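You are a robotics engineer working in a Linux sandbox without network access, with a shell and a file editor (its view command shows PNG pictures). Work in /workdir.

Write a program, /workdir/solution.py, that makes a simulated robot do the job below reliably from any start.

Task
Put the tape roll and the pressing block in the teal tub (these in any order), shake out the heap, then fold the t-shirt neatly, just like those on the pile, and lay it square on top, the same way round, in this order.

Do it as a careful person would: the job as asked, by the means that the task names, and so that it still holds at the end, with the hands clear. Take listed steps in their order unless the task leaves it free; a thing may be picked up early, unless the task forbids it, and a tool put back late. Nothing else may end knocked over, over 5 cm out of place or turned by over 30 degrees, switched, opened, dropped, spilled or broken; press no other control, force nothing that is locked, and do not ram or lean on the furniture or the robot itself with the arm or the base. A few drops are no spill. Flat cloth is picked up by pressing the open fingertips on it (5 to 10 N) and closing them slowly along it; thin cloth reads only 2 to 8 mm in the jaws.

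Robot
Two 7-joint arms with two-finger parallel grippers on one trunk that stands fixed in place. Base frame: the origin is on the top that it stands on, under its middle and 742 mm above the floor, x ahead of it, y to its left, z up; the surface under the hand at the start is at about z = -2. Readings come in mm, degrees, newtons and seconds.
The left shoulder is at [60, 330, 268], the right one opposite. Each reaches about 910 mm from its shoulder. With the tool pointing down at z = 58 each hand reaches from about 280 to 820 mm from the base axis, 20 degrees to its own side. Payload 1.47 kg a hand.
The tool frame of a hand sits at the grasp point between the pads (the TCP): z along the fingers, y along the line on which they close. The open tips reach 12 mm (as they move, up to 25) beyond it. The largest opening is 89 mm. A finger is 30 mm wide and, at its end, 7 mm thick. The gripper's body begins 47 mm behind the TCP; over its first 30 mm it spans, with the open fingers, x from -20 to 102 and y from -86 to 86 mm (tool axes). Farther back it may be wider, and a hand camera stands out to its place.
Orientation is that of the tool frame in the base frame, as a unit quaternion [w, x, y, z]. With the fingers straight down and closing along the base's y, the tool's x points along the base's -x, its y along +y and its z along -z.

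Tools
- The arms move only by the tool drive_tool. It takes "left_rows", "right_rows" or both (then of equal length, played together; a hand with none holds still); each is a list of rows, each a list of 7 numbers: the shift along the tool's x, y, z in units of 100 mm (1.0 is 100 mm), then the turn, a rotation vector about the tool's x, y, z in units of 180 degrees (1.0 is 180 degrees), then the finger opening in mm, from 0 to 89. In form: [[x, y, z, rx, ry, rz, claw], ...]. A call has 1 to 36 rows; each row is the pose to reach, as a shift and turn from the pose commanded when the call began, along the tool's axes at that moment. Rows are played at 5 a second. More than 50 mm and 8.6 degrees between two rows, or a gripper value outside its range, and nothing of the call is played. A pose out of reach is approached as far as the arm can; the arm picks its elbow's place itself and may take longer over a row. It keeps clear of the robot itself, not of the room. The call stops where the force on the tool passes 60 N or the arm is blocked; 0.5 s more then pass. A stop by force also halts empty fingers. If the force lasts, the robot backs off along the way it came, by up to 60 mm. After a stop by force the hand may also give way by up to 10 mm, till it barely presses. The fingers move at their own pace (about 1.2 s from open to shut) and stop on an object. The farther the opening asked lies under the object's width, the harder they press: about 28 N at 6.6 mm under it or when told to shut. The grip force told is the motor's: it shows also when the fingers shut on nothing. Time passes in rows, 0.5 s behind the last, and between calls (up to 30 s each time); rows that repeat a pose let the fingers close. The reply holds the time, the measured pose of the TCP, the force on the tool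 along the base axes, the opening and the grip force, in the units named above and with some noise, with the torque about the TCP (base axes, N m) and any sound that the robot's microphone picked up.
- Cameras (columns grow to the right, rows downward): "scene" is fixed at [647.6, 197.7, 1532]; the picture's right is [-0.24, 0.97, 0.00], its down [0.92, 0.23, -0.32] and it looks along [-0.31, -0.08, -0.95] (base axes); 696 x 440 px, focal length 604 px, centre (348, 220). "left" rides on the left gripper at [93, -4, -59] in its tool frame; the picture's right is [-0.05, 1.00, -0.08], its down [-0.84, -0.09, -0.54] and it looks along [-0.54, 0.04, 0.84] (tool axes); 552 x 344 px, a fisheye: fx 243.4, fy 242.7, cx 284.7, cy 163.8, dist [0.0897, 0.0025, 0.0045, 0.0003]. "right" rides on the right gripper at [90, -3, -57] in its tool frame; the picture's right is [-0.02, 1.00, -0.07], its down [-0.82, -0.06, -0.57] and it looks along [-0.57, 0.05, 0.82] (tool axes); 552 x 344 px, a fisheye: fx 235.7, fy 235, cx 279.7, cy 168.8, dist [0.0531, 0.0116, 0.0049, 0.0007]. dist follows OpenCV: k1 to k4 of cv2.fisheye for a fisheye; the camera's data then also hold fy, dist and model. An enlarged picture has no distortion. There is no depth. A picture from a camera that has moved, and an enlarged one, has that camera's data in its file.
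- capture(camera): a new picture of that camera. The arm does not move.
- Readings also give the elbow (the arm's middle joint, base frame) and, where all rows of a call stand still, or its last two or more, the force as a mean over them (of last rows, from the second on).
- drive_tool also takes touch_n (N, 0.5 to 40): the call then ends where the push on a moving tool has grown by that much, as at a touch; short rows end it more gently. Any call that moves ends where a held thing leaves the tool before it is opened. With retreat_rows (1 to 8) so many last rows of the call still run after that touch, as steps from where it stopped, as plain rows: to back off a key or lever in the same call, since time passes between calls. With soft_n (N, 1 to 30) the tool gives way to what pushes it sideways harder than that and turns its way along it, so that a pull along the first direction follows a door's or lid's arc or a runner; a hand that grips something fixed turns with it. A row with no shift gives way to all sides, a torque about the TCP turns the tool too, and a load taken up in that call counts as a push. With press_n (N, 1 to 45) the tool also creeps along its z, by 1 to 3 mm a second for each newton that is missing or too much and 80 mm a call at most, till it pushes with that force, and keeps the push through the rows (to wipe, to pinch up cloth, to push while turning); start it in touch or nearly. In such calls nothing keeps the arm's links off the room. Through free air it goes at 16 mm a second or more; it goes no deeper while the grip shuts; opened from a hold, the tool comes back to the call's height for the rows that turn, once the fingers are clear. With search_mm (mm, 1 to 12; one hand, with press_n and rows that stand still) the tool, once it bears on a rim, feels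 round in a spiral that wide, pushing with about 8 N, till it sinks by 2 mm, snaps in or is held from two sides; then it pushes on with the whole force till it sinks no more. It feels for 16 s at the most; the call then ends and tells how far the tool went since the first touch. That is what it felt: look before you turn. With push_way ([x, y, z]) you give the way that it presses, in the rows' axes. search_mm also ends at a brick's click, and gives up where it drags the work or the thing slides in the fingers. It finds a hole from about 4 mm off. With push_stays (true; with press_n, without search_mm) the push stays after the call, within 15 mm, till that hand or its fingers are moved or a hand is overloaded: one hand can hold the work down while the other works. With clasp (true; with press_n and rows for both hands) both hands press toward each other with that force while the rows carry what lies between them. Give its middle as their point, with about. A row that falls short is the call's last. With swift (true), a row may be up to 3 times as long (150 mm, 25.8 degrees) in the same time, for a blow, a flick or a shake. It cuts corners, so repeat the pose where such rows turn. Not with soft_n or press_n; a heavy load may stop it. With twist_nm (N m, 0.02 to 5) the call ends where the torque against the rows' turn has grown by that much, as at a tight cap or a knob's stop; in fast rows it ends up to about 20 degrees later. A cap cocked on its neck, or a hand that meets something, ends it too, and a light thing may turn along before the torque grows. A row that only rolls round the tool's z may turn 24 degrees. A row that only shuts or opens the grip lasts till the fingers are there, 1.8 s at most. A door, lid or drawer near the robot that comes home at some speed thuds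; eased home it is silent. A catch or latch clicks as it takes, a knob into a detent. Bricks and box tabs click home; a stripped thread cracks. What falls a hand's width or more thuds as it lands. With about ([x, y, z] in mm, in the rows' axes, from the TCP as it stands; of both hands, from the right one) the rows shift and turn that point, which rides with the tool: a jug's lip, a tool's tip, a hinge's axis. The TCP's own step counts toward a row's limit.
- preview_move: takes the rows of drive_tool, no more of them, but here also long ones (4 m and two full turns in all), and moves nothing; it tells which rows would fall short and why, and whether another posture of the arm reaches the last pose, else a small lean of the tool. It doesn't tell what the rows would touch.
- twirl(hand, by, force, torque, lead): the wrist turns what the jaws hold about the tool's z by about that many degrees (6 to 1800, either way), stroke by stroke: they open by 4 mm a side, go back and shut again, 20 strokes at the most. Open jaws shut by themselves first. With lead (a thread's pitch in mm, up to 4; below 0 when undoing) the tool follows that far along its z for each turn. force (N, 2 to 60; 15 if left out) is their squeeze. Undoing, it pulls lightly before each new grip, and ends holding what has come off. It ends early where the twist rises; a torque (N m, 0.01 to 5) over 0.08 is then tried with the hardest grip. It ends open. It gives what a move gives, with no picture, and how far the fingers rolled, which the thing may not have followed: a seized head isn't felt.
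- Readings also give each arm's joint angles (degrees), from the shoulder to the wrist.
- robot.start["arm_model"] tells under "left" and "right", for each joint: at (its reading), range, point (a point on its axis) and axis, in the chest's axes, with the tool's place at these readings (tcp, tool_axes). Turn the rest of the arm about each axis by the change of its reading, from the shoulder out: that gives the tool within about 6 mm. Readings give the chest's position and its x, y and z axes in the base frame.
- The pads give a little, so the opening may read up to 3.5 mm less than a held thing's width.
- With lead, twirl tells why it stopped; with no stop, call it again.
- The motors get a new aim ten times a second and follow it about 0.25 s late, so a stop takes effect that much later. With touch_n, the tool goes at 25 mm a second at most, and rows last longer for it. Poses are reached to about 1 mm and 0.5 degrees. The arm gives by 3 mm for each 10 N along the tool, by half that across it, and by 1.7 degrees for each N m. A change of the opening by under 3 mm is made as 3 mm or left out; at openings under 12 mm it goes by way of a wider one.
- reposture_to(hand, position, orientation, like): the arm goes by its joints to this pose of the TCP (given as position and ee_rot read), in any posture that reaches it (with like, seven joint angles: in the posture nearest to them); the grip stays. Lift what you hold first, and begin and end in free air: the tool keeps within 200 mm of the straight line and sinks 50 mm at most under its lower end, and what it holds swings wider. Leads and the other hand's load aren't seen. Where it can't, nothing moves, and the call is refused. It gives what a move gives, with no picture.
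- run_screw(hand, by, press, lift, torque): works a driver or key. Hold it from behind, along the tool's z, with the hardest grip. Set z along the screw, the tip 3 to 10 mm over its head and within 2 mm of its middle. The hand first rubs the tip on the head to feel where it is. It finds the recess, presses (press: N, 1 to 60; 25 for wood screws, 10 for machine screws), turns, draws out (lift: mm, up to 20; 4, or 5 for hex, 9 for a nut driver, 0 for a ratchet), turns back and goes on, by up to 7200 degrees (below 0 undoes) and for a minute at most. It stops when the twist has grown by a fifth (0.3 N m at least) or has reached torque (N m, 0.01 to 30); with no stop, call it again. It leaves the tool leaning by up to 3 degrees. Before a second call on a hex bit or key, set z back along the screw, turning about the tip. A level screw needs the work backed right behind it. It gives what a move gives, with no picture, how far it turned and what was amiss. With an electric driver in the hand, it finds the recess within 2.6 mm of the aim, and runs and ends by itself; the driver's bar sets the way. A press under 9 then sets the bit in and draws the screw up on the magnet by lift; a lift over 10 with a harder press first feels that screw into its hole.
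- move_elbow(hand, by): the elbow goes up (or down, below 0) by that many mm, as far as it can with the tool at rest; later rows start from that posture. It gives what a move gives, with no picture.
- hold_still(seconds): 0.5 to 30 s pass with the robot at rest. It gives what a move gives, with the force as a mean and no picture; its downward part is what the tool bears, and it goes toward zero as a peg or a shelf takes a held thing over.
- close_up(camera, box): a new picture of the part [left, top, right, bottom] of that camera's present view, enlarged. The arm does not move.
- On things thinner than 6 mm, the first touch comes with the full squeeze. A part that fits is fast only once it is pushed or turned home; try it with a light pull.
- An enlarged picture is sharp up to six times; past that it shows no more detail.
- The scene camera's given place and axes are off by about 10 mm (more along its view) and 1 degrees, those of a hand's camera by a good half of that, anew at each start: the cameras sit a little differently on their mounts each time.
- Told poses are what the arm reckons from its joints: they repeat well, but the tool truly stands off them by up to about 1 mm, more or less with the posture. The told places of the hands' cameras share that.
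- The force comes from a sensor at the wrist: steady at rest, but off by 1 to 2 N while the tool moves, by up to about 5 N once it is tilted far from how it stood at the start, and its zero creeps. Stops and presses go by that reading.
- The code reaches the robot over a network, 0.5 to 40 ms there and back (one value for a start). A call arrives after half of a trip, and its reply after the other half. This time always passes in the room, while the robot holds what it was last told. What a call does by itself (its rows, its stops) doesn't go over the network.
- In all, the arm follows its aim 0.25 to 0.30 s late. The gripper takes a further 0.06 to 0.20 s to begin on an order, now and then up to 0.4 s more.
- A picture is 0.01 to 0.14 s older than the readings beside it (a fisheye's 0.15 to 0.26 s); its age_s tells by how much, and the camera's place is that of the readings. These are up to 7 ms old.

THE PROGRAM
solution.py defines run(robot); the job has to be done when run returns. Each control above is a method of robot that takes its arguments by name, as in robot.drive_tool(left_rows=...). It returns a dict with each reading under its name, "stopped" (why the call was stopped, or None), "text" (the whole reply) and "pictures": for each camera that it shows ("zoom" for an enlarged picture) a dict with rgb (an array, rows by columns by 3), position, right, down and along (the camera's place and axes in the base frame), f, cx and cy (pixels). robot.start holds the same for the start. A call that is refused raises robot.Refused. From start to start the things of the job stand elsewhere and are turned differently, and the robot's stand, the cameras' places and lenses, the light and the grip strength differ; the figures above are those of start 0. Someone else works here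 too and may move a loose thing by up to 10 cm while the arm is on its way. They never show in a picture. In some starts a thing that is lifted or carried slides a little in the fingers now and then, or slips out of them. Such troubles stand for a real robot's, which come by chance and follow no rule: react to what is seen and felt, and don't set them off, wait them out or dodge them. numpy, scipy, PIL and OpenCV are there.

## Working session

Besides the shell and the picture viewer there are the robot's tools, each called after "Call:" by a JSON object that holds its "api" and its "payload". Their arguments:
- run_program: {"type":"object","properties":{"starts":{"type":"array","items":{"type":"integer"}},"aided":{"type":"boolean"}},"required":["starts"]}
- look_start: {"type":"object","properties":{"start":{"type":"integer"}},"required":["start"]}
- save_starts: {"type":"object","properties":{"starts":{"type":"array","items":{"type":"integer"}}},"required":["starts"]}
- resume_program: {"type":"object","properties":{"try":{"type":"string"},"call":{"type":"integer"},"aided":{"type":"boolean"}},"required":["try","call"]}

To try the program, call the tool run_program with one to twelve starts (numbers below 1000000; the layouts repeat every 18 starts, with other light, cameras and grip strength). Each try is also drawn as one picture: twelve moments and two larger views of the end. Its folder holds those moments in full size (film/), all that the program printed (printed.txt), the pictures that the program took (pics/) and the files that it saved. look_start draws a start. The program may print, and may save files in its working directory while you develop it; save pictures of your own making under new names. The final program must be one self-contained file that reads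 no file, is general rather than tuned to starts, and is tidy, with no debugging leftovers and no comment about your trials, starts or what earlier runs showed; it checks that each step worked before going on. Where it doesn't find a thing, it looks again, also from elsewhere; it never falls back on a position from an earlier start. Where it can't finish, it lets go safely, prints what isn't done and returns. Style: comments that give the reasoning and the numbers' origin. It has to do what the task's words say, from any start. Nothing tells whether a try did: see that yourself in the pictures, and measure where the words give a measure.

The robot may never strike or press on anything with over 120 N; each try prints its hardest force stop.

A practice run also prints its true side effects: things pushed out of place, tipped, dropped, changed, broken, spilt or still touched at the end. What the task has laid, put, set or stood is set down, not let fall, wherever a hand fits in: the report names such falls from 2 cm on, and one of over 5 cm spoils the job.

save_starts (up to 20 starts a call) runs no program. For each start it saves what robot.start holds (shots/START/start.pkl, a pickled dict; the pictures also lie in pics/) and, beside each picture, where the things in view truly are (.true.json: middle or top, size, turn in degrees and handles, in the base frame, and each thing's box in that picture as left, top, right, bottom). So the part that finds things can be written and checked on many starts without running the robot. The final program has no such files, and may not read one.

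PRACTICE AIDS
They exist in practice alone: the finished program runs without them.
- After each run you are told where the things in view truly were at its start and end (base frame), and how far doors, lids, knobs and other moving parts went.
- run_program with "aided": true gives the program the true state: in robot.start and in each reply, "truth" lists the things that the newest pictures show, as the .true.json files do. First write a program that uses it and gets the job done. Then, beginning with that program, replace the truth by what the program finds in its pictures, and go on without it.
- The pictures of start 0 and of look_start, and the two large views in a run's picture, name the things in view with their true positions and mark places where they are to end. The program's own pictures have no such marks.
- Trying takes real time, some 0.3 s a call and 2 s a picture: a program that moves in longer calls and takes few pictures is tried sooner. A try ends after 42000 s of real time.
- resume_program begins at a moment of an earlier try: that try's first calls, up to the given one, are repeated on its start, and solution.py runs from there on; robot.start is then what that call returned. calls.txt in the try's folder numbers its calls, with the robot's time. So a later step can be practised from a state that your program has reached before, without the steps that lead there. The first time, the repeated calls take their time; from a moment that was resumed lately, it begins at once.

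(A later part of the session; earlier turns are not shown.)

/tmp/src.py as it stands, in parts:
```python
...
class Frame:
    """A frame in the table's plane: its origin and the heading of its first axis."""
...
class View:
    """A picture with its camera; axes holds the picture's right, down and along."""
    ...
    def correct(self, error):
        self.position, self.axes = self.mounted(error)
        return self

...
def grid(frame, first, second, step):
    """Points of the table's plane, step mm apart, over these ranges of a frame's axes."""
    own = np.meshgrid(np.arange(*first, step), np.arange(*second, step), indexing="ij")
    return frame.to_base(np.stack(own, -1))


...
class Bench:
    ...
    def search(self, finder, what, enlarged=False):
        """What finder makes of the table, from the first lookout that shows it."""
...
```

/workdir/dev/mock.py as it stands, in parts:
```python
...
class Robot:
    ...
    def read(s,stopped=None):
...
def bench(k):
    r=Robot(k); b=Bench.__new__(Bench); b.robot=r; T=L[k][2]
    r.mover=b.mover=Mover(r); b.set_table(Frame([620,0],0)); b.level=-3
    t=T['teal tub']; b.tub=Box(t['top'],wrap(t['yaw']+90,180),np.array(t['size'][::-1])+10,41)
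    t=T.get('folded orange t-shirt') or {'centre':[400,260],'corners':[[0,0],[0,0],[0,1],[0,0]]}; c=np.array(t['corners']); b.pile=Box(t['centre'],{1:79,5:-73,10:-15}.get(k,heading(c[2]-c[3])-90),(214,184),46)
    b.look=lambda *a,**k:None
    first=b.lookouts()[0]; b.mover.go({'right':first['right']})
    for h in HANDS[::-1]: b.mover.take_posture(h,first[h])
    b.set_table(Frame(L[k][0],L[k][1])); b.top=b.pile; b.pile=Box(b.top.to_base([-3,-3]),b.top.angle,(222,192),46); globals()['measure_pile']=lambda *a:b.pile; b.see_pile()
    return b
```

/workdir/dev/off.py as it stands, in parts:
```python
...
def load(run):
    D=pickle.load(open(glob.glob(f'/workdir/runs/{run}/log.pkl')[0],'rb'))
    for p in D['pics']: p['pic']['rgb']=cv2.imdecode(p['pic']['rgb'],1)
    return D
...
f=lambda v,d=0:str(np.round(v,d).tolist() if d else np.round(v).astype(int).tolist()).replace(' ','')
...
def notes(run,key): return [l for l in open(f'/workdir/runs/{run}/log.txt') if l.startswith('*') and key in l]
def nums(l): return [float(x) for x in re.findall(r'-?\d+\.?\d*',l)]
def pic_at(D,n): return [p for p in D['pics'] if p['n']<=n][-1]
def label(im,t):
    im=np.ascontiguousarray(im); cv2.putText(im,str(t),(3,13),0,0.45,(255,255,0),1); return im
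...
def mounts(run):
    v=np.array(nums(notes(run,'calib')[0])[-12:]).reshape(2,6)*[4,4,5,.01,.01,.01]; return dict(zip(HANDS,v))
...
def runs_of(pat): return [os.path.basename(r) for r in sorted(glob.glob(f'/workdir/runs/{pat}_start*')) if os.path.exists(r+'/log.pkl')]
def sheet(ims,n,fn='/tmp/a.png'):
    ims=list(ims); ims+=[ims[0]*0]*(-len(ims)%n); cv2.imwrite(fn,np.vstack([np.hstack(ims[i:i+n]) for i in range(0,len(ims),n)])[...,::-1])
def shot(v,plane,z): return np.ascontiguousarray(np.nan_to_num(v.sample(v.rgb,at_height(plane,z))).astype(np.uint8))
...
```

Call:
{"api": "run_program", "payload": {"starts": [75,76,77,79,82,83,84,86,87,88,91,92], "aided": true}}

```text
start 75: the program ran to its end; ended at 906 s after 406 calls; force stops 0; side effects: child tee is still touched; picture: runs/020_start75/film.png
truly, at the start (base frame, mm): tape roll middle [518.0, -248.0, 1.0], turned -103.0 degrees; teal tub top [430.0, -391.0, -4.0], turned 94.0 degrees; pressing block middle [512.0, -47.0, 11.0], turned -175.0 degrees; orange t-shirt middle [332.0, -97.0, 26.0], its own corners (two of the hem, then the upper outer ends) [[322.0, -140.0, -7.0], [305.0, -89.0, -7.0], [329.0, 19.0, -7.0], [387.0, -140.0, -7.0]], the middle of its top edge [334.0, -67.0, 48.0], 18% lying open; folded orange t-shirt middle [397.0, 234.0, 30.0]; folded orange t-shirt middle [391.0, 228.0, 10.0]; shirt board middle [392.0, 228.0, -4.0], turned 90.0 degrees
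truly, at the end (base frame, mm): tape roll middle [430.0, -366.0, 5.0], turned -102.0 degrees; teal tub top [431.0, -394.0, -4.0], turned 93.0 degrees; pressing block middle [434.0, -421.0, 15.0], turned -177.0 degrees; orange t-shirt middle [424.0, -105.0, 54.0], its own corners (two of the hem, then the upper outer ends) [[505.0, -58.0, 8.0], [435.0, -71.0, -7.0], [499.0, -124.0, -7.0], [314.0, -131.0, 245.0]], the middle of its top edge [439.0, -184.0, 42.0], 25% lying open; folded orange t-shirt middle [395.0, 235.0, 28.0]; folded orange t-shirt middle [391.0, 228.0, 9.0]; shirt board middle [392.0, 228.0, -4.0], turned 90.0 degrees; teal tub middle [431.0, -394.0, 12.0], turned 93.0 degrees
Folding the shirt again: it reaches over the pile's edge; the collar does not lie flat; the collar is not over the others
Folding the shirt again: the collar is off the middle
                            ^^^^^^^^^^^^^^^^^^^^^^^^^^^^^^^^^^
RuntimeError: dev time cap

start 76: the program ran to its end; ended at 1019 s after 448 calls; force stops 0; side effects: child tee is still touched; picture: runs/020_start76/film.png
truly, at the start (base frame, mm): tape roll middle [475.0, -214.0, 6.0], turned -74.0 degrees; teal tub top [393.0, -401.0, 0.0], turned 98.0 degrees; pressing block middle [485.0, -22.0, 14.0], turned 128.0 degrees; orange t-shirt middle [301.0, -42.0, 31.0], its own corners (two of the hem, then the upper outer ends) [[292.0, -85.0, -3.0], [275.0, -34.0, -2.0], [298.0, 74.0, -3.0], [357.0, -84.0, -3.0]], the middle of its top edge [303.0, -12.0, 53.0], 18% lying open; folded orange t-shirt middle [342.0, 267.0, 33.0]; folded orange t-shirt middle [340.0, 259.0, 13.0]; shirt board middle [340.0, 259.0, 0.0], turned 115.0 degrees; shirt basket middle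 [210.0, 569.0, 25.0], turned -6.0 degrees
truly, at the end (base frame, mm): tape roll middle [392.0, -375.0, 10.0], turned -69.0 degrees; teal tub top [394.0, -404.0, 0.0], turned 98.0 degrees; pressing block middle [398.0, -433.0, 18.0], turned -172.0 degrees; orange t-shirt middle [360.0, -93.0, 29.0], its own corners (two of the hem, then the upper outer ends) [[340.0, -159.0, -3.0], [378.0, -59.0, -3.0], [336.0, -130.0, 26.0], [353.0, -108.0, 21.0]], the middle of its top edge [311.0, -126.0, 2.0], 15% lying open; folded orange t-shirt middle [343.0, 266.0, 31.0]; folded orange t-shirt middle [340.0, 258.0, 13.0]; teal tub middle [394.0, -404.0, 16.0], turned 98.0 degrees; shirt board middle [340.0, 259.0, 0.0], turned 115.0 degrees; shirt basket middle [210.0, 569.0, 25.0], turned -6.0 degrees; tea towel middle [137.0, -512.0, 18.0], its own corners [[11.0, -509.0, 2.0], [135.0, -567.0, 3.0], [239.0, -487.0, 1.0], [68.0, -423.0, 2.0]], 23% lying open; towel basket middle [120.0, -532.0, 25.0], turned -3.0 degrees
Trying again at the tub: stopped in row 1 (right hand): the held thing left the tool; the commanded pose is now the measured one
Folding the shirt again: the collar does not lie flat
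Folding the shirt again: it reaches over the pile's edge; the collar is not over the others
                            ^^^^^^^^^^^^^^^^^^^^^^^^^^^^^^^^^^
RuntimeError: dev time cap

start 77: the program ran to its end; ended at 514 s after 241 calls; force stops 0; side effects: none; picture: runs/020_start77/film.png
truly, at the start (base frame, mm): tape roll middle [500.0, -218.0, 3.0], turned -94.0 degrees; teal tub top [429.0, -378.0, -2.0], turned 97.0 degrees; pressing block middle [487.0, -75.0, 12.0], turned -138.0 degrees; orange t-shirt middle [310.0, -61.0, 28.0], its own corners (two of the hem, then the upper outer ends) [[300.0, -104.0, -5.0], [284.0, -53.0, -4.0], [309.0, 55.0, -5.0], [365.0, -105.0, -5.0]], the middle of its top edge [313.0, -32.0, 50.0], 18% lying open; folded orange t-shirt middle [394.0, 231.0, 31.0]; folded orange t-shirt middle [387.0, 234.0, 11.0]; shirt board middle [387.0, 234.0, -2.0], turned 16.0 degrees
truly, at the end (base frame, mm): tape roll middle [428.0, -353.0, 7.0], turned -95.0 degrees; teal tub top [429.0, -379.0, -2.0], turned 97.0 degrees; pressing block middle [435.0, -413.0, 15.0], turned -174.0 degrees; orange t-shirt middle [396.0, 218.0, 55.0], its own corners (two of the hem, then the upper outer ends) [[334.0, 311.0, 55.0], [411.0, 329.0, 52.0], [478.0, 231.0, 51.0], [345.0, 194.0, 53.0]], the middle of its top edge [360.0, 321.0, 52.0], 27% lying open; folded orange t-shirt middle [394.0, 231.0, 31.0]; folded orange t-shirt middle [387.0, 234.0, 11.0]; shirt board middle [387.0, 234.0, -2.0], turned 16.0 degrees
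Done.

start 79: the program ran to its end; ended at 588 s after 257 calls; force stops 0; side effects: none; picture: runs/020_start79/film.png
truly, at the start (base frame, mm): tape roll middle [442.0, -202.0, 8.0], turned -79.0 degrees; teal tub top [404.0, -379.0, 1.0], turned 83.0 degrees; pressing block middle [466.0, -18.0, 14.0], turned 155.0 degrees; orange t-shirt middle [279.0, -13.0, 32.0], its own corners (two of the hem, then the upper outer ends) [[287.0, 31.0, -1.0], [306.0, -20.0, -1.0], [286.0, -128.0, -2.0], [222.0, 28.0, -2.0]], the middle of its top edge [278.0, -42.0, 54.0], 18% lying open; folded orange t-shirt middle [305.0, 280.0, 35.0]; folded orange t-shirt middle [300.0, 273.0, 15.0]; shirt board middle [301.0, 274.0, 1.0], turned 97.0 degrees
truly, at the end (base frame, mm): tape roll middle [407.0, -351.0, 12.0], turned -79.0 degrees; teal tub top [404.0, -382.0, 1.0], turned 83.0 degrees; pressing block middle [400.0, -406.0, 18.0], turned 173.0 degrees; orange t-shirt middle [332.0, 267.0, 57.0], its own corners (two of the hem, then the upper outer ends) [[260.0, 226.0, 55.0], [240.0, 290.0, 59.0], [315.0, 329.0, 52.0], [343.0, 207.0, 53.0]], the middle of its top edge [228.0, 264.0, 47.0], 26% lying open; folded orange t-shirt middle [318.0, 264.0, 34.0]; folded orange t-shirt middle [313.0, 257.0, 15.0]; shirt board middle [312.0, 256.0, 1.0], turned 91.0 degrees
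Done.

start 82: the program ran to its end; ended at 952 s after 426 calls; force stops 0; side effects: none; picture: runs/020_start82/film.png
truly, at the start (base frame, mm): tape roll middle [383.0, -216.0, 5.0], turned -123.0 degrees; teal tub top [328.0, -351.0, -2.0], turned 90.0 degrees; pressing block middle [390.0, -104.0, 12.0], turned 174.0 degrees; orange t-shirt middle [221.0, -76.0, 26.0], its own corners (two of the hem, then the upper outer ends) [[300.0, -79.0, -4.0], [227.0, -81.0, -4.0], [182.0, 27.0, -4.0], [268.0, -158.0, -4.0]], the middle of its top edge [140.0, -45.0, 0.0], 20% lying open; folded orange t-shirt middle [307.0, 203.0, 32.0]; folded orange t-shirt middle [299.0, 199.0, 12.0]; shirt board middle [300.0, 199.0, -2.0], turned 73.0 degrees; teal tub middle [328.0, -351.0, 14.0], turned 90.0 degrees
truly, at the end (base frame, mm): tape roll middle [329.0, -325.0, 8.0], turned -124.0 degrees; teal tub top [328.0, -353.0, -2.0], turned 90.0 degrees; pressing block middle [341.0, -379.0, 16.0], turned -180.0 degrees; orange t-shirt middle [340.0, -81.0, 7.0], its own corners (two of the hem, then the upper outer ends) [[238.0, -103.0, 6.0], [250.0, -25.0, 6.0], [319.0, -123.0, 13.0], [288.0, -183.0, 1.0]], the middle of its top edge [243.0, -42.0, 4.0], 27% lying open; folded orange t-shirt middle [305.0, 183.0, 31.0]; folded orange t-shirt middle [299.0, 178.0, 12.0]; shirt board middle [300.0, 176.0, -2.0], turned 79.0 degrees; teal tub middle [328.0, -353.0, 14.0], turned 90.0 degrees
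Folding the shirt again: it reaches over the pile's edge; the collar is not over the others
Trying again to open out the shirt: the arms have no room to take the cloth there
Trying again to open out the shirt: the arms have no room to take the cloth there
                            ^^^^^^^^^^^^^^^^^^^^^^^^^^^^^^^^^^
RuntimeError: dev time cap

start 83: the program ran to its end; ended at 545 s after 260 calls; force stops 0; side effects: none; picture: runs/020_start83/film.png
truly, at the start (base frame, mm): tape roll middle [423.0, -238.0, 4.0], turned -60.0 degrees; teal tub top [345.0, -394.0, -2.0], turned 95.0 degrees; pressing block middle [434.0, -111.0, 12.0], turned -6.0 degrees; orange t-shirt middle [266.0, -44.0, 25.0], its own corners (two of the hem, then the upper outer ends) [[249.0, -2.0, -5.0], [261.0, -31.0, -3.0], [243.0, -120.0, -5.0], [165.0, -6.0, -5.0]], the middle of its top edge [298.0, -104.0, 8.0], 19% lying open; folded orange t-shirt middle [388.0, 236.0, 32.0]; folded orange t-shirt middle [383.0, 230.0, 13.0]; shirt board middle [383.0, 230.0, -2.0], turned 91.0 degrees
truly, at the end (base frame, mm): tape roll middle [344.0, -369.0, 9.0], turned -60.0 degrees; teal tub top [345.0, -398.0, -2.0], turned 95.0 degrees; pressing block middle [348.0, -433.0, 16.0], turned 5.0 degrees; orange t-shirt middle [402.0, 232.0, 55.0], its own corners (two of the hem, then the upper outer ends) [[312.0, 198.0, 61.0], [307.0, 268.0, 48.0], [384.0, 255.0, 47.0], [387.0, 203.0, 49.0]], the middle of its top edge [296.0, 227.0, 47.0], 28% lying open; folded orange t-shirt middle [388.0, 236.0, 31.0]; folded orange t-shirt middle [383.0, 230.0, 12.0]; shirt board middle [383.0, 230.0, -2.0], turned 91.0 degrees
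Done.

start 84: the program ran to its end; ended at 855 s after 401 calls; force stops 0; side effects: none; picture: runs/020_start84/film.png
truly, at the start (base frame, mm): tape roll middle [551.0, -131.0, 7.0], turned -83.0 degrees; teal tub top [436.0, -331.0, 1.0], turned 99.0 degrees; pressing block middle [495.0, 33.0, 15.0], turned -58.0 degrees; orange t-shirt middle [333.0, -33.0, 30.0], its own corners (two of the hem, then the upper outer ends) [[313.0, 25.0, -2.0], [338.0, -15.0, -2.0], [336.0, -130.0, -2.0], [264.0, 34.0, -2.0]], the middle of its top edge [335.0, -82.0, 26.0], 18% lying open; folded orange t-shirt middle [345.0, 318.0, 34.0]; folded orange t-shirt middle [342.0, 310.0, 14.0]; shirt board middle [342.0, 311.0, 1.0], turned 114.0 degrees; teal tub middle [436.0, -331.0, 16.0], turned 99.0 degrees
truly, at the end (base frame, mm): tape roll middle [431.0, -301.0, 11.0], turned -84.0 degrees; teal tub top [436.0, -333.0, 1.0], turned 98.0 degrees; pressing block middle [441.0, -358.0, 18.0], turned 8.0 degrees; orange t-shirt middle [381.0, -10.0, 1.0], its own corners (two of the hem, then the upper outer ends) [[153.0, -158.0, 0.0], [156.0, 147.0, 10.0], [507.0, 163.0, 18.0], [511.0, -167.0, 15.0]], the middle of its top edge [576.0, -19.0, -1.0], 91% lying open; folded orange t-shirt middle [342.0, 310.0, 14.0]; folded orange t-shirt middle [345.0, 317.0, 33.0]; shirt board middle [342.0, 311.0, 1.0], turned 114.0 degrees; teal tub middle [436.0, -333.0, 16.0], turned 98.0 degrees; tea towel middle [213.0, -518.0, 19.0], its own corners [[85.0, -527.0, 3.0], [200.0, -584.0, 2.0], [322.0, -470.0, 2.0], [137.0, -493.0, 2.0]], 20% lying open; towel basket middle [204.0, -539.0, 26.0], turned 3.0 degrees
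Folding the shirt again: it is lumpy; it reaches over the pile's edge; the collar is not over the others
                            ^^^^^^^^^^^^^^^^^^^^^^^^^^^^^^^^^^
RuntimeError: dev time cap

start 86: the program ran to its end; ended at 899 s after 430 calls; force stops 0; side effects: none; picture: runs/020_start86/film.png
truly, at the start (base frame, mm): tape roll middle [422.0, -203.0, 5.0], turned -93.0 degrees; teal tub top [343.0, -346.0, 0.0], turned 91.0 degrees; pressing block middle [417.0, -55.0, 13.0], turned -103.0 degrees; orange t-shirt middle [251.0, -26.0, 26.0], its own corners (two of the hem, then the upper outer ends) [[175.0, -54.0, -3.0], [257.0, -62.0, -3.0], [223.0, -103.0, 49.0], [188.0, 38.0, -3.0]], the middle of its top edge [355.0, -58.0, -1.0], 20% lying open; folded orange t-shirt middle [312.0, 277.0, 34.0]; folded orange t-shirt middle [309.0, 269.0, 14.0]; shirt board middle [309.0, 270.0, 0.0], turned 105.0 degrees; shirt basket middle [88.0, 572.0, 22.0], turned -4.0 degrees
truly, at the end (base frame, mm): tape roll middle [344.0, -322.0, 9.0], turned -93.0 degrees; teal tub top [343.0, -348.0, 0.0], turned 91.0 degrees; pressing block middle [342.0, -378.0, 17.0], turned -180.0 degrees; orange t-shirt middle [341.0, -55.0, 0.0], its own corners (two of the hem, then the upper outer ends) [[109.0, -167.0, 9.0], [121.0, 22.0, 9.0], [452.0, -47.0, 13.0], [466.0, -203.0, 10.0]], the middle of its top edge [524.0, -47.0, -30.0], 72% lying open; folded orange t-shirt middle [312.0, 277.0, 34.0]; folded orange t-shirt middle [309.0, 269.0, 14.0]; shirt board middle [309.0, 270.0, 0.0], turned 105.0 degrees; teal tub middle [343.0, -348.0, 16.0], turned 91.0 degrees
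Folding the shirt again: the collar does not lie flat; the collar is off the middle
                            ^^^^^^^^^^^^^^^^^^^^^^^^^^^^^^^^^^
RuntimeError: dev time cap

start 87: the program ran to its end; ended at 1005 s after 425 calls; force stops 0; side effects: child tee is still touched; picture: runs/020_start87/film.png
truly, at the start (base frame, mm): tape roll middle [504.0, -139.0, 3.0], turned -50.0 degrees; teal tub top [502.0, -270.0, -3.0], turned 101.0 degrees; pressing block middle [483.0, 65.0, 12.0], turned 32.0 degrees; orange t-shirt middle [311.0, 4.0, 25.0], its own corners (two of the hem, then the upper outer ends) [[389.0, 18.0, -6.0], [318.0, 1.0, -6.0], [250.0, 96.0, -6.0], [374.0, -66.0, -6.0]], the middle of its top edge [225.0, 17.0, -2.0], 20% lying open; folded orange t-shirt middle [296.0, 371.0, 30.0]; folded orange t-shirt middle [292.0, 364.0, 10.0]; shirt board middle [292.0, 364.0, -3.0], turned 104.0 degrees; shirt basket middle [88.0, 592.0, 20.0], turned 7.0 degrees
truly, at the end (base frame, mm): tape roll middle [498.0, -243.0, 7.0], turned -50.0 degrees; teal tub top [502.0, -272.0, -3.0], turned 101.0 degrees; pressing block middle [516.0, -293.0, 16.0], turned 11.0 degrees; orange t-shirt middle [480.0, 31.0, 13.0], its own corners (two of the hem, then the upper outer ends) [[303.0, -32.0, 129.0], [463.0, -14.0, 17.0], [601.0, 131.0, -83.0], [546.0, -54.0, 2.0]], the middle of its top edge [596.0, 39.0, -52.0], 30% lying open; teal tub middle [502.0, -272.0, 13.0], turned 101.0 degrees; folded orange t-shirt middle [296.0, 371.0, 30.0]; folded orange t-shirt middle [292.0, 364.0, 10.0]; shirt board middle [292.0, 364.0, -3.0], turned 104.0 degrees
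Folding the shirt again: a move fell short by 21 mm
Folding the shirt again: a move fell short by 21 mm
                            ^^^^^^^^^^^^^^^^^^^^^^^^^^^^^^^^^^
RuntimeError: dev time cap

start 88: the program ran to its end; ended at 823 s after 397 calls; force stops 0; side effects: child tee is still touched; picture: runs/020_start88/film.png
truly, at the start (base frame, mm): tape roll middle [452.0, -203.0, 5.0], turned -44.0 degrees; teal tub top [430.0, -329.0, -1.0], turned 77.0 degrees; pressing block middle [434.0, -58.0, 12.0], turned 36.0 degrees; orange t-shirt middle [272.0, -13.0, 30.0], its own corners (two of the hem, then the upper outer ends) [[267.0, -56.0, -3.0], [244.0, -8.0, -3.0], [255.0, 102.0, -4.0], [331.0, -49.0, -4.0]], the middle of its top edge [270.0, 17.0, 51.0], 19% lying open; folded orange t-shirt middle [274.0, 332.0, 33.0]; folded orange t-shirt middle [269.0, 326.0, 13.0]; shirt board middle [269.0, 326.0, -1.0], turned 91.0 degrees; teal tub middle [430.0, -329.0, 17.0], turned 77.0 degrees
truly, at the end (base frame, mm): tape roll middle [435.0, -304.0, 9.0], turned -45.0 degrees; teal tub top [429.0, -332.0, -1.0], turned 77.0 degrees; pressing block middle [423.0, -358.0, 17.0], turned -13.0 degrees; orange t-shirt middle [308.0, -18.0, 9.0], its own corners (two of the hem, then the upper outer ends) [[403.0, -25.0, 14.0], [313.0, -227.0, 5.0], [504.0, -109.0, 4.0], [262.0, 130.0, 93.0]], the middle of its top edge [381.0, 124.0, -3.0], 55% lying open; folded orange t-shirt middle [274.0, 332.0, 33.0]; folded orange t-shirt middle [269.0, 326.0, 13.0]; shirt board middle [269.0, 326.0, -1.0], turned 91.0 degrees; teal tub middle [429.0, -332.0, 17.0], turned 77.0 degrees
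Folding the shirt again: its size differs from the pile's
                            ^^^^^^^^^^^^^^^^^^^^^^^^^^^^^^^^^^
RuntimeError: dev time cap

start 91: the program ran to its end; ended at 684 s after 293 calls; force stops 0; side effects: none; picture: runs/020_start91/film.png
truly, at the start (base frame, mm): tape roll middle [466.0, -181.0, 7.0], turned -82.0 degrees; teal tub top [482.0, -367.0, 1.0], turned 88.0 degrees; pressing block middle [517.0, -49.0, 15.0], turned 85.0 degrees; orange t-shirt middle [355.0, -36.0, 26.0], its own corners (two of the hem, then the upper outer ends) [[363.0, -132.0, -1.0], [315.0, -80.0, -1.0], [331.0, 36.0, -1.0], [398.0, -107.0, -1.0]], the middle of its top edge [357.0, 26.0, 7.0], 21% lying open; folded orange t-shirt middle [395.0, 291.0, 35.0]; folded orange t-shirt middle [400.0, 284.0, 15.0]; shirt board middle [400.0, 284.0, 1.0], turned 168.0 degrees; teal tub middle [482.0, -367.0, 17.0], turned 88.0 degrees
truly, at the end (base frame, mm): tape roll middle [483.0, -340.0, 11.0], turned -81.0 degrees; teal tub top [482.0, -369.0, 1.0], turned 88.0 degrees; pressing block middle [511.0, -405.0, 19.0], turned -1.0 degrees; orange t-shirt middle [407.0, 305.0, 56.0], its own corners (two of the hem, then the upper outer ends) [[421.0, 207.0, 54.0], [342.0, 214.0, 61.0], [437.0, 303.0, 65.0], [438.0, 285.0, 49.0]], the middle of its top edge [384.0, 222.0, 51.0], 27% lying open; folded orange t-shirt middle [395.0, 290.0, 34.0]; folded orange t-shirt middle [400.0, 284.0, 15.0]; shirt board middle [400.0, 284.0, 1.0], turned 168.0 degrees
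Done.

start 92: the program ran to its end; ended at 931 s after 417 calls; force stops 0; side effects: child tee is still touched; picture: runs/020_start92/film.png
truly, at the start (base frame, mm): tape roll middle [380.0, -198.0, 6.0], turned -97.0 degrees; teal tub top [392.0, -315.0, 0.0], turned 90.0 degrees; pressing block middle [413.0, 49.0, 14.0], turned 56.0 degrees; orange t-shirt middle [220.0, -13.0, 25.0], its own corners (two of the hem, then the upper outer ends) [[254.0, -2.0, -3.0], [238.0, 9.0, -3.0], [157.0, -71.0, -4.0], [291.0, -8.0, -4.0]], the middle of its top edge [204.0, -79.0, 0.0], 21% lying open; folded orange t-shirt middle [314.0, 351.0, 33.0]; folded orange t-shirt middle [310.0, 344.0, 13.0]; shirt board middle [310.0, 344.0, -1.0], turned 97.0 degrees
truly, at the end (base frame, mm): tape roll middle [394.0, -290.0, 10.0], turned -97.0 degrees; teal tub top [393.0, -317.0, 0.0], turned 90.0 degrees; pressing block middle [393.0, -347.0, 18.0], turned 0.0 degrees; orange t-shirt middle [336.0, -27.0, 2.0], its own corners (two of the hem, then the upper outer ends) [[124.0, -141.0, 11.0], [121.0, -4.0, 6.0], [432.0, 25.0, 26.0], [486.0, -178.0, -3.0]], the middle of its top edge [528.0, 10.0, -17.0], 68% lying open; teal tub middle [393.0, -317.0, 16.0], turned 90.0 degrees; tea towel middle [122.0, -515.0, 19.0], its own corners [[-3.0, -533.0, 1.0], [127.0, -568.0, 0.0], [216.0, -481.0, 2.0], [36.0, -442.0, 2.0]], 27% lying open; towel basket middle [108.0, -541.0, 23.0], turned 3.0 degrees
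Folding the shirt again: it is not on the pile; it reaches over the pile's edge; the collar does not lie flat
                            ^^^^^^^^^^^^^^^^^^^^^^^^^^^^^^^^^^
RuntimeError: dev time cap
```

```bash
cd /workdir/dev; cat brief.sh; cat v14.py; for s in 75 76 77 79 82 83 84 86 87 88 91 92; do echo "== $s"; grep '^\*' ../runs/020_start$s/log.txt | awk '/STAGE strip/{p=1} /STAGE [0-9]/{p=0} p' | grep -E "strip|lower|packet|stacked|pinch|TROUBLE|swivel|ends" | sed -e "s/'left': //; s/'right': //; s/^\* //; s/STAGE //; s/, /,/g" | cut -c1-110 | tr '\n' '|'; echo; done
```

```text
#!/bin/bash
for r in /workdir/runs/$1_start*; do echo "== ${r##*start} $(grep -m1 ' var ' $r/log.txt | grep -o "$2[^,}]*")"; grep '^\*' $r/log.txt | grep -E 'STAGE [a-z]|TROUBLE|swivel|ends ' | sed -E 's/^\* //; s/STAGE //; s/, /,/g; s/\.[0-9]+//g' | cut -c1-110 | tr '\n' ';'; echo; done
from off import *
def rows(run):
    D=load(run); out=[]; cur={}
    for l in notes(run,'STAGE'):
        n=int(nums(l)[0])
        if 'True False' in l:
            if len(cur)>1: out.append(cur)
            cur={'flat':n}
        for k in ('first','strip','packet','stacked'):
            if 'STAGE '+k in l and (k not in cur or k=='strip'): cur[k]=n
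    if len(cur)>1: out.append(cur)
    R=[]
    for cur in out:
        ims=[label(both(D,cur[k],5,60,620,y0,y1,2.) if k in cur else np.zeros((280,(y1-y0)//2,3),np.uint8),run.split('start')[1]+' '+k) for k,y0,y1 in (('flat',-290,250),('first',-290,170),('strip',-230,130))]
        if 'packet' in cur:
            n=nums([l for l in notes(run,'STAGE packet') if nums(l)[0]==cur['packet']][0]); ims.append(shot(View([p for p in D['pics'] if p['n']<=n[0]][-2]['pic']),grid(Frame(n[1:3],n[3]),(-40,240),(-125,125),1.)[::-1,::-1],20))
        else: ims.append(np.zeros((280,250,3),np.uint8))
        if 'stacked' in cur:
            p=nums([l for l in notes(run,' pile [') if nums(l)[0]<cur['stacked']][-1]); im=shot(View(pic_at(D,cur['stacked'])['pic']).correct(mounts(run)['left']),grid(Frame(p[1:3],p[3]),(-140,140),(-125,125),1.)[::-1,::-1],60)
            cv2.rectangle(im,(125-92,140-110),(125+92,140+110),(255,255,255),1); ims.append(im)
        else: ims.append(np.zeros((280,250,3),np.uint8))
        R.append(np.hstack(ims))
    return R
if __name__=='__main__':
    R=[r for run in runs_of(sys.argv[1]) if len(sys.argv)<3 or run.split('start')[1] in sys.argv[2:] for r in rows(run)]
    for i in range(0,len(R),5): cv2.imwrite(f'/tmp/{"abcde"[i//5]}.png',np.vstack(R[i:i+5])[...,::-1])
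    print(len(R))
== 75
#189 strip [124.2,-2.3] -16.4 431.7 [186.9,172.7] 1.2 2.6|#189 ends [415.7,421.7] -43.5 0|#194 pinch {5.3,4.0}|#198 lower [6.3,-7.8] 0.6 [229.6,-41.5]|#206 packet [229.1,-41.5] -15.2 [200.9,190.9] 4.3 [-99.0,-16.0] 39.0 [188.6,196.7]|#218 pinch {7.7,7.3}|#225 stacked 45.5 [-71.0,-29.0] -2.0 92.4 [36.0,42.0]|#225 TROUBLE it reaches over the pile's edge; the collar does not lie flat; the collar is not over the others|#243 pinch {7.7}|#359 strip [119.6,-4.0] -16.9 434.6 [186.6,174.9] 3.6 2.1|#359 ends [414.1,425.1] -48.0 0|#364 pinch {13.6,5.5}|#368 lower [9.9,-4.9] 0.9 [233.4,-43.5]|#376 packet [224.6,-39.4] -16.9 [210.8,189.5] 6.6 [-91.0,-26.0] 43.0 [185.5,204.2]|#376 TROUBLE the collar is off the middle|
== 76
#230 strip [132.9,-8.5] -14.4 435.6 [185.5,182.4] 1.1 3.6|#230 ends [421.8,420.6] -1.5 0|#235 pinch {5.3,2.5}|#237 pinch {6.5}|#241 lower [28.0,-35.8] 4.2 [245.1,-74.4]|#249 packet [243.5,-79.5] -11.8 [200.6,198.8] 7.9 [-111.0,-15.0] 20.0 [195.8,192.7]|#249 TROUBLE the collar does not lie flat|#377 strip [129.1,-13.3] -16.0 434.0 [196.6,188.5] 2.5 3.8|#377 ends [420.8,415.6] -4.5 0|#382 pinch {4.3,3.1}|#386 lower [3.2,22.5] -4.2 [235.4,-20.4]|#394 packet [236.6,-23.9] -19.0 [212.4,202.2] 9.4 [-108.0,-4.0] 67.0 [198.6,203.0]|#406 pinch {9.6,6.8}|#413 stacked 42.0 [-130.0,12.0] 32.0 80.3 [26.0,34.0]|#413 TROUBLE it reaches over the pile's edge; the collar is not over the others|#431 pinch {10.5}|
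== 77
#198 strip [116.8,-3.9] -19.0 430.9 [191.3,173.8] 1.0 2.7|#198 ends [417.7,425.7] -29.4 0|#203 pinch {6.8,7.6}|#207 lower [7.5,-7.4] -0.2 [228.5,-50.3]|#215 packet [222.9,-47.6] -20.1 [211.2,194.1] 5.1 [-106.0,-7.0] 60.0 [189.8,206.2]|#227 pinch {7.6,6.0}|#237 stacked 4.5 [-99.0,-3.0] 56.0 99.3 [26.0,36.0]|
== 79
#217 strip [112.7,-17.2] -2.1 433.2 [179.4,166.2] 2.1 2.8|#217 ends [418.8,423.5] -2.8 0|#222 pinch {5.2,4.9}|#226 lower [10.3,0.9] 0.5 [240.2,-21.0]|#234 packet [222.3,-22.5] -1.5 [216.6,179.5] 6.1 [-97.0,-4.0] 46.0 [176.7,210.5]|#246 pinch {7.6,7.6}|#253 stacked 6.9 [-111.0,-2.0] 59.0 99.8 [26.0,32.0]|
== 82
#189 strip [109.7,-20.0] -12.7 405.1 [187.4,184.0] 3.8 1.9|#201 strip [91.9,-14.4] -13.3 395.8 [192.1,188.6] 2.8 5.3|#201 ends [383.8,373.1] 46.2 44.6|#206 pinch {7.2,2.3}|#208 pinch {5.5}|#212 lower [25.4,20.6] -2.6 [255.8,-32.1]|#220 packet [245.9,-31.8] -15.5 [207.0,199.1] 3.9 [-99.0,6.0] 36.0 [194.8,203.1]|#232 pinch {7.5,6.1}|#239 stacked 37.9 [-130.0,5.0] 35.0 99.8 [24.0,32.0]|#239 TROUBLE it reaches over the pile's edge; the collar is not over the others|#257 pinch {6.7}|#403 strip [124.9,-34.2] -9.8 391.4 [186.6,183.1] 2.7 2.7|#415 strip [92.9,-25.4] -10.5 392.7 [195.5,181.3] 5.6 4.4|#415 ends [387.3,369.6] 61.0 44.5|#420 pinch {4.1,6.4}|#424 lower [15.5,-7.0] 1.5 [241.6,-60.2]|
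== 83
#220 strip [101.9,-9.0] -14.7 440.4 [181.1,189.8] 2.4 2.7|#220 ends [428.7,419.8] 3.9 0|#225 pinch {4.1,4.8}|#229 lower [11.2,7.5] -0.7 [238.6,-37.0]|#237 packet [224.0,-38.8] -13.2 [212.4,196.8] 1.3 [-94.0,5.0] 49.0 [194.3,211.2]|#249 pinch {7.1,6.5}|#256 stacked 13.5 [-100.0,-2.0] 64.0 98.8 [30.0,38.0]|
== 84
#262 strip [148.1,-8.7] -2.2 433.1 [176.8,185.1] 2.3 1.8|#262 ends [418.9,421.1] -14.8 0|#267 pinch {5.9,3.1}|#271 lower [7.4,6.4] -0.3 [237.5,-5.7]|#279 packet [220.3,-21.2] 1.9 [218.0,202.6] 5.3 [-103.0,-4.0] 60.0 [196.9,211.0]|#291 pinch {7.3,6.3}|#298 stacked 32.7 [-126.0,-32.0] 52.0 64.4 [40.0,68.0]|#298 TROUBLE it is lumpy; it reaches over the pile's edge; the collar is not over the others|#316 pinch {5.9}|
== 86
#223 strip [110.4,-9.0] -1.7 405.9 [185.6,183.5] 2.3 2.0|#235 strip [104.4,-11.4] -1.2 397.5 [196.2,181.7] 3.0 6.7|#235 ends [378.5,382.1] 39.4 42.7|#240 pinch {6.5,6.5}|#244 lower [14.9,8.9] -1.8 [245.0,-5.5]|#252 packet [240.6,-10.6] -0.1 [211.4,195.7] 10.2 [-84.0,-31.0] 22.0 [186.1,201.2]|#252 TROUBLE the collar does not lie flat; the collar is off the middle|
== 87
#231 strip [140.1,-2.4] 6.3 435.9 [187.2,170.9] 3.3 1.7|#231 ends [417.9,424.2] -9.8 0|#236 pinch {5.3,4.3}|#240 lower [7.6,2.0] 1.0 [236.8,10.4]|#248 packet [232.9,9.2] 7.0 [211.9,190.3] 11.2 [-109.0,-17.0] 43.0 [184.7,200.7]|#260 pinch {5.6,7.3}|#266 TROUBLE a move fell short by 21 mm|#369 strip [146.1,-11.9] 9.5 438.0 [186.2,179.8] 2.4 2.3|#369 ends [421.4,424.0] -1.9 0|#374 pinch {5.0,6.3}|#378 lower [12.7,2.5] -1.0 [240.9,6.5]|#386 packet [227.7,4.6] 8.8 [217.0,197.9] 8.3 [-111.0,-8.0] 51.0 [186.1,210.6]|#398 pinch {5.9,7.3}|#404 TROUBLE a move fell short by 21 mm|
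== 88
#219 strip [108.5,-4.5] -0.3 438.5 [194.4,173.5] 1.3 2.9|#219 ends [423.2,424.2] 4.9 0|#224 pinch {4.9,4.1}|#228 lower [8.5,0.5] -1.3 [238.5,-4.8]|#236 packet [236.5,-9.2] -0.7 [205.5,203.1] 8.8 [-105.0,16.0] 57.0 [189.1,204.0]|#236 TROUBLE its size differs from the pile's|
== 91
#241 strip [151.4,3.4] -14.9 435.6 [188.4,184.4] 1.3 1.5|#241 ends [424.7,417.0] -3.8 0|#246 pinch {5.9,5.3}|#250 lower [12.4,2.1] -0.9 [239.9,-18.0]|#258 packet [232.2,-15.8] -16.3 [212.3,195.6] 8.8 [-105.0,3.0] 58.0 [191.5,203.5]|#265 plan swivel 19.1 [30.1,0.0]|#277 packet [258.3,-47.0] 1.5 [209.9,194.1] 7.6 [-108.0,-2.0] 56.0 [188.3,202.3]|#282 pinch {8.4,7.3}|#289 stacked 11.5 [-85.0,-2.0] 61.0 100.0 [20.0,30.0]|
== 92
#221 strip [107.9,-9.4] 2.1 410.5 [184.3,167.3] 1.7 2.8|#233 strip [89.4,-11.9] 2.2 415.9 [188.5,168.1] 1.9 3.2|#233 ends [397.7,401.0] 33.2 23.7|#238 pinch {5.6,5.3}|#242 lower [16.5,2.7] -0.7 [246.3,-3.1]|#250 packet [239.3,-4.6] 1.8 [202.7,182.3] 3.2 [-88.0,-3.0] 36.0 [175.8,201.4]|#262 pinch {8.7,7.8}|#269 stacked 79.5 [-101.0,20.0] 11.0 80.5 [-8.0,26.0]|#269 TROUBLE it is not on the pile; it reaches over the pile's edge; the collar does not lie flat|
```

```bash
cd /workdir/dev; cat > v20.py <<'E'
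from off import *
R=[]
for run in runs_of(sys.argv[1]):
    D=load(run); L=notes(run,'STAGE')
    for i,l in enumerate(L):
        if 'STAGE packet' not in l or (i+1<len(L) and 'STAGE packet' in L[i+1]): continue
        n=nums(l); a=shot(View([p for p in D['pics'] if p['n']<=n[0]][-2]['pic']),grid(Frame(n[1:3],n[3]),(-45,255),(-135,135),1.25)[::-1,::-1],20); b=a*0
        if i+1<len(L) and 'stacked' in L[i+1]:
            k=nums(L[i+1])[0]; p=nums([l for l in notes(run,' pile [') if nums(l)[0]<k][-1]); b=shot(View(pic_at(D,k)['pic']).correct(mounts(run)['left']),grid(Frame(p[1:3],p[3]),(-150,150),(-135,135),1.25)[::-1,::-1],55)
            cv2.rectangle(b,(108-74,120-88),(108+74,120+88),(255,255,255),1)
        R.append(label(np.hstack([a,b]),run[9:]))
sheet(R,3)
E
python3 v20.py 020
```

```text
(no output)
```

View /tmp/a.png

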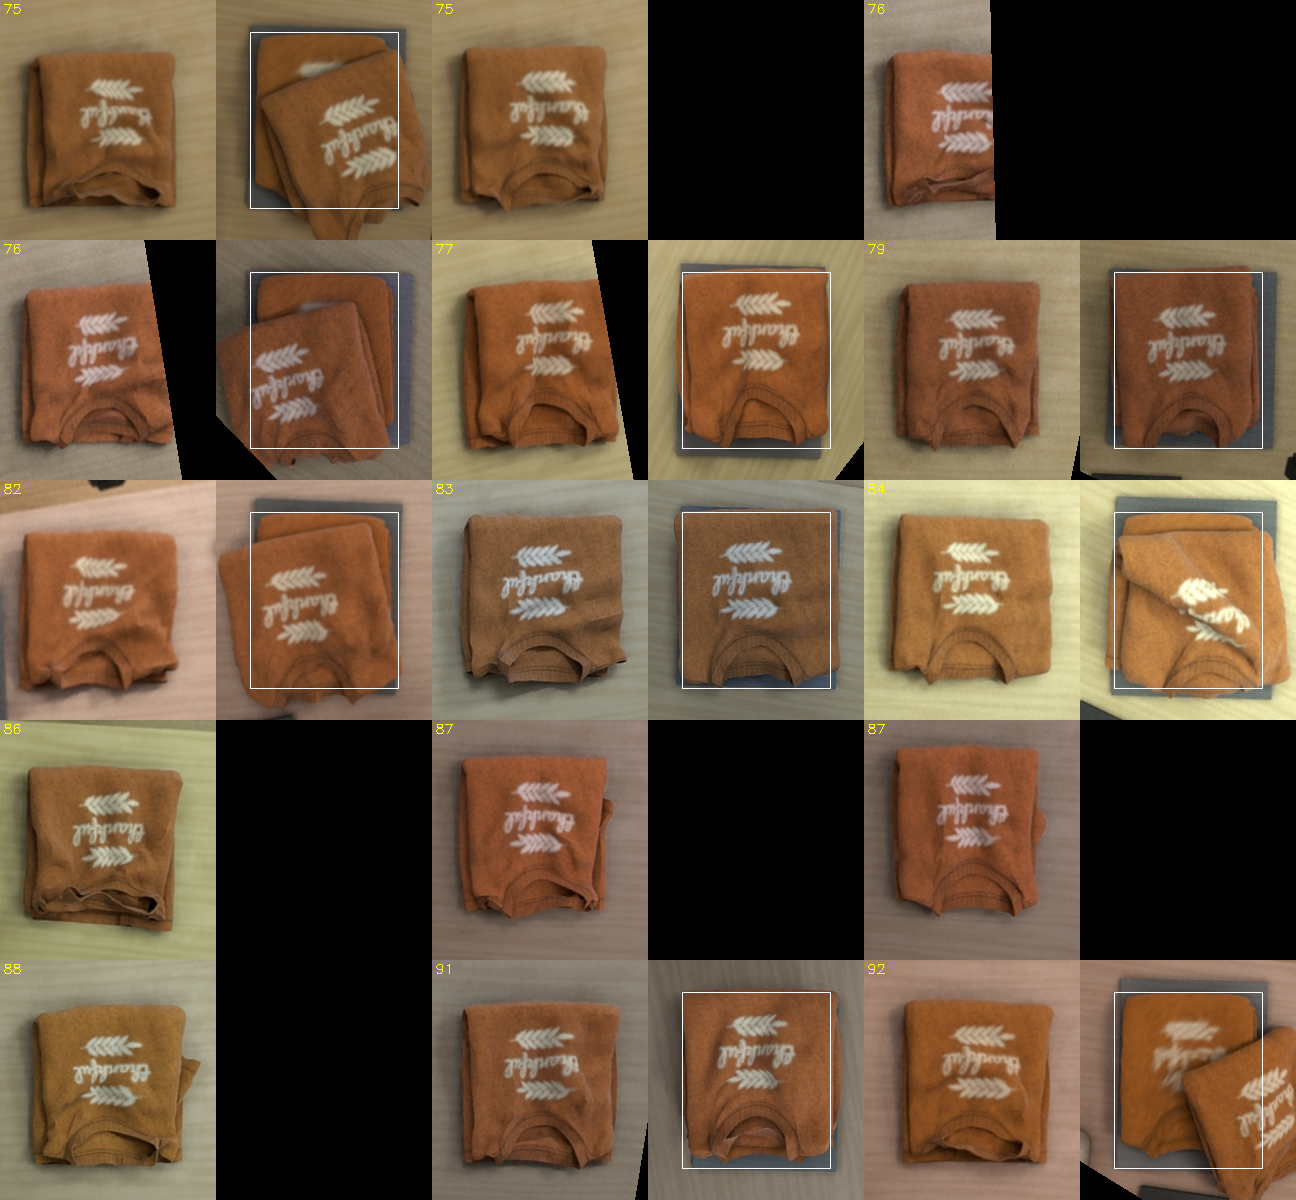

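```bash
cd /workdir/dev; for p in "75 218 224" "92 262 268" "76 406 412" "82 232 238" "77 227 236"; do set -- $p; echo == $1; awk -v a=$2 -v b=$3 '{n=substr($1=="*"?$2:$1,2)+0} n>=a&&n<=b' ../runs/020_start$1/log.txt | grep -v option | sed 's/ T .*//' | cut -c1-130; done; diff <(sed -n '/def release/,/def span/p' old/b017/p6_cloth.py) <(sed -n '/def release/,/def span/p' p6_cloth.py) | grep '^<'; ls ../runs/020_start92/film | head -20
```

```text
== 75
  #218 465.9|4043 drive<pinch l[297,13,24]F-2,1,12 w7.7 r[260,-122,24]F-1,0,11 w7.3  
* #218 pinch {'left': 7.7, 'right': 7.3}
  #219 471.7|4285 drive<carry l[500,310,246]F0,-1,0 w7.3 r[502,160,247]F0,1,0 w7.3  
  #220 475.2|4468 drive<carry l[348,304,76]F0,0,0 w7.3 r[350,160,76]F0,0,0 w7.3  
* #220 plan X 10.0 False back wall too close at(([314., 304., 126., 271.]), ([ 316.,  159.,  126., -269.])]
  #221 478.3|4591 drive<release l[318,305,126]F0,0,0 w31.2 r[316,159,125]F0,0,-1 w31.2  
  #222 481.5|4669 drive<travel l[347,171,345]F0,0,0 w88.9 r[434,-342,245]F0,0,0 w31.2  
  #224 483.7|4673 drive<travel l[456,170,345]F0,0,0 w88.9 r[434,-341,246]F0,0,0 w31.2  
== 92
  #262 579.0|5257 drive<pinch l[289,60,28]F-1,-1,10 w8.7 r[293,-67,29]F-1,1,10 w7.8  
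* #262 pinch {'left': 8.7, 'right': 7.8}
  #263 584.9|5516 drive<carry l[412,434,256]F0,-2,0 w8.4 r[427,293,254]F0,1,0 w6.8  
  #264 588.4|5699 drive<carry l[258,407,80]F1,-1,0 w8.4 r[278,276,81]F0,0,1 w6.8  
  #265 590.6|5788 drive<release l[224,402,130]F0,0,0 w32.5 r[244,271,130]F0,0,0 w30.7  
  #266 594.4|5861 drive<travel l[269,286,349]F0,0,0 w88.7 r[336,-341,250]F0,0,0 w30.7  
  #268 595.8|5863 drive<travel l[375,286,348]F0,0,0 w88.7 r[336,-341,250]F0,0,0 w30.7  
== 76
  #406 911.6|8780 drive<pinch l[310,31,28]F-1,1,13 w9.6 r[261,-112,31]F0,-1,5 w6.8  
* #406 pinch {'left': 9.6, 'right': 6.8}
  #407 918.7|9016 drive<carry l[407,386,258]F0,-1,-1 w8.1 r[471,239,260]F0,0,1 w6.5  
  #408 922.4|9170 drive<carry l[267,312,81]F0,-1,0 w8.1 r[333,173,82]F0,0,2 w6.5  
* #408 plan X 10.0 False back wall too close at(([243., 300.,  87., 296.]), ([ 309.,  162.,   88., -244.])]
  #409 925.5|9268 drive<release l[241,296,129]F0,-1,0 w31.9 r[302,159,131]F0,-1,1 w30.4  
  #410 928.7|9344 drive<travel l[295,203,349]F0,-1,0 w88.7 r[401,-340,251]F0,-1,1 w30.4  
  #412 930.3|9347 drive<travel l[404,204,349]F0,-1,0 w88.7 r[401,-340,250]F0,-1,1 w30.4  
== 82
  #232 506.2|4795 drive<pinch l[315,25,27]F-1,0,9 w7.5 r[274,-117,28]F-1,1,6 w6.1  
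* #232 pinch {'left': 7.5, 'right': 6.1}
  #233 511.2|5017 drive<carry l[428,246,259]F1,0,0 w7.2 r[399,95,261]F0,0,0 w6.1  
  #234 514.8|5206 drive<carry l[274,274,80]F2,0,1 w7.2 r[243,126,80]F0,0,1 w6.1  
  #235 517.0|5302 drive<release l[240,280,130]F2,0,0 w31.3 r[209,132,130]F0,0,0 w29.9  
  #236 520.2|5365 drive<travel l[258,128,348]F1,0,0 w88.7 r[333,-341,250]F0,0,0 w29.9  
  #238 521.6|5368 drive<travel l[368,128,348]F2,1,0 w88.7 r[333,-341,250]F0,0,0 w29.9  
== 77
  #227 472.8|4022 drive<pinch l[298,2,26]F-2,3,14 w7.6 r[245,-132,26]F-3,-1,14 w6.0  
* #227 pinch {'left': 7.6, 'right': 6.0}
  #228 478.8|4260 drive<carry l[495,148,259]F0,0,0 w6.8 r[350,99,260]F0,0,-1 w6.0  
  #229 482.4|4450 drive<carry l[449,304,77]F0,0,0 w6.8 r[303,258,78]F0,0,0 w6.0  
  #230 485.4|4555 drive<release l[442,338,128]F0,0,0 w30.8 r[288,288,128]F0,0,0 w30.0  
  #231 488.7|4558 drive<reach l[436,190,253]F0,0,0 w30.8 r[435,-190,254]F0,1,0 w30.0  
  #232 490.9|4560 take_posture<travel l[435,190,254]F0,0,0 w30.8 r[435,-190,254]F0,1,0 w30.0  
  #233 493.9|4563 take_posture<travel l[435,190,254]F0,0,0 w30.8 r[435,-190,254]F0,0,-1 w30.0  
  #234 495.6|4564 drive<reach l[340,168,347]F0,0,0 w88.3 r[412,-340,248]F0,0,-1 w30.0  
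  #236 497.8|4567 drive<travel l[450,167,348]F0,0,0 w88.3 r[412,-340,248]F1,0,-1 w30.0  
<         for share, leaning in product((1.0, 0.6, 0.3, 0.0), (True, False)):      # less of it where there is no room
<                 state = mover.state[hand]
<                 shift, stroke = share * 12 * along_jaws(state[3], outward), share * sweep * outward
<                 legs[0][hand] = to(state[:2] + shift, grip=mover.width(hand) + 12 + 12 * share)
<                 legs[1][hand] = to(state[:2] + shift + 0.3 * stroke, state[2] + 0.8 * rise)
<                 legs[2][hand] = to(state[:2] + shift + stroke, state[2] + rise)
<                 tips = mover.tips(hand) + np.r_[shift + stroke, 50]
<                 legs[3][hand] = mover.tips_to(hand, tips, tips[2]) if leaning else to(z=state[2] + 50)
00_0s.png
01_41s.png
02_66s.png
03_102s.png
04_153s.png
05_219s.png
06_276s.png
07_387s.png
08_545s.png
09_717s.png
10_801s.png
11_931s.png
```

```bash
cd /workdir/dev; cat > stk.py <<'E'
from off import *
for b in sys.argv[1:]:
  for run in runs_of(b):
    L=open(f'/workdir/runs/{run}/log.txt').read().split('\n')
    for i,l in enumerate(L):
        if 'STAGE stacked' not in l: continue
        C=[x for x in L[:i] if x.startswith('  #')]; j=max(k for k,x in enumerate(C) if 'release' in x)
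        rt=[int(re.search(r'\|(\d+)',x).group(1)) for x in C[j-3:j+2]]; w=lambda x:','.join(re.findall(r' w([\d.]+)',x))
        pk=nums([x for x in L[:i] if 'STAGE packet' in x][-1])
        print(b,run[9:],w(C[j-3]),w(C[j-1]),f(np.diff(rt)[2:]),C[j+1].split()[2][6:],f(pk[4:6]+pk[7:9]),'->',f(nums(l)[1:5]))
E
python3 stk.py 015 016 017 020; diff <(sed -n '/def carrying/,/def thickness/p' old/b017/p8_fold.py) <(sed -n '/def carrying/,/def thickness/p' p8_fold.py); diff <(sed -n '/def travel/,/def settle/p' old/b017/p1_motion.py) <(sed -n '/def travel/,/def settle/p' p1_motion.py)
```

```text
017 37 6.1,6.7 5.6,5.1 [96,57] travel [220,195,-117,-1] -> [8,-105,-4,54]
017 38 4.4,6.0 4.4,4.8 [75,3] travel [224,201,-87,-12] -> [46,-104,-15,57]
017 41 4.8,6.1 4.4,5.1 [64,2] reach [225,193,-112,5] -> [69,-109,12,60]
017 44 7.2,6.8 4.9,6.1 [82,23] travel [223,197,-112,-3] -> [8,-99,-12,58]
017 46 7.6,7.2 6.8,6.0 [92,20] travel [208,185,-102,17] -> [8,-111,14,69]
017 48 6.8,7.1 6.1,6.5 [121,86] travel [212,192,-105,5] -> [47,-130,-3,23]
017 50 4.8,6.5 4.1,4.8 [77,7] travel [234,197,-111,-14] -> [78,-106,-18,47]
020 75 7.7,7.3 7.3,7.3 [123,78] travel [201,191,-99,-16] -> [46,-71,-29,-2]
020 76 9.6,6.8 8.1,6.5 [98,76] travel [212,202,-108,-4] -> [42,-130,12,32]
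020 77 7.6,6.0 6.8,6.0 [105,3] reach [211,194,-106,-7] -> [4,-99,-3,56]
020 79 7.6,7.6 7.2,7.2 [90,10] travel [217,180,-97,-4] -> [7,-111,-2,59]
020 82 7.5,6.1 7.2,6.1 [96,63] travel [207,199,-99,6] -> [38,-130,5,35]
020 83 7.1,6.5 6.0,5.3 [82,18] travel [212,197,-94,5] -> [14,-100,-2,64]
020 84 7.3,6.3 5.2,5.2 [79,57] travel [218,203,-103,-4] -> [33,-126,-32,52]
020 91 8.4,7.3 6.4,5.9 [85,4] travel [210,194,-108,-2] -> [12,-85,-2,61]
020 92 8.7,7.8 8.4,6.8 [89,73] travel [203,182,-88,-3] -> [80,-101,20,11]
47c47
<         self.handler.release(-pile.axes[0], VAR['packet_sweep'], 8)
---
>         self.handler.release(-pile.axes[0], 22, rise=8)
```

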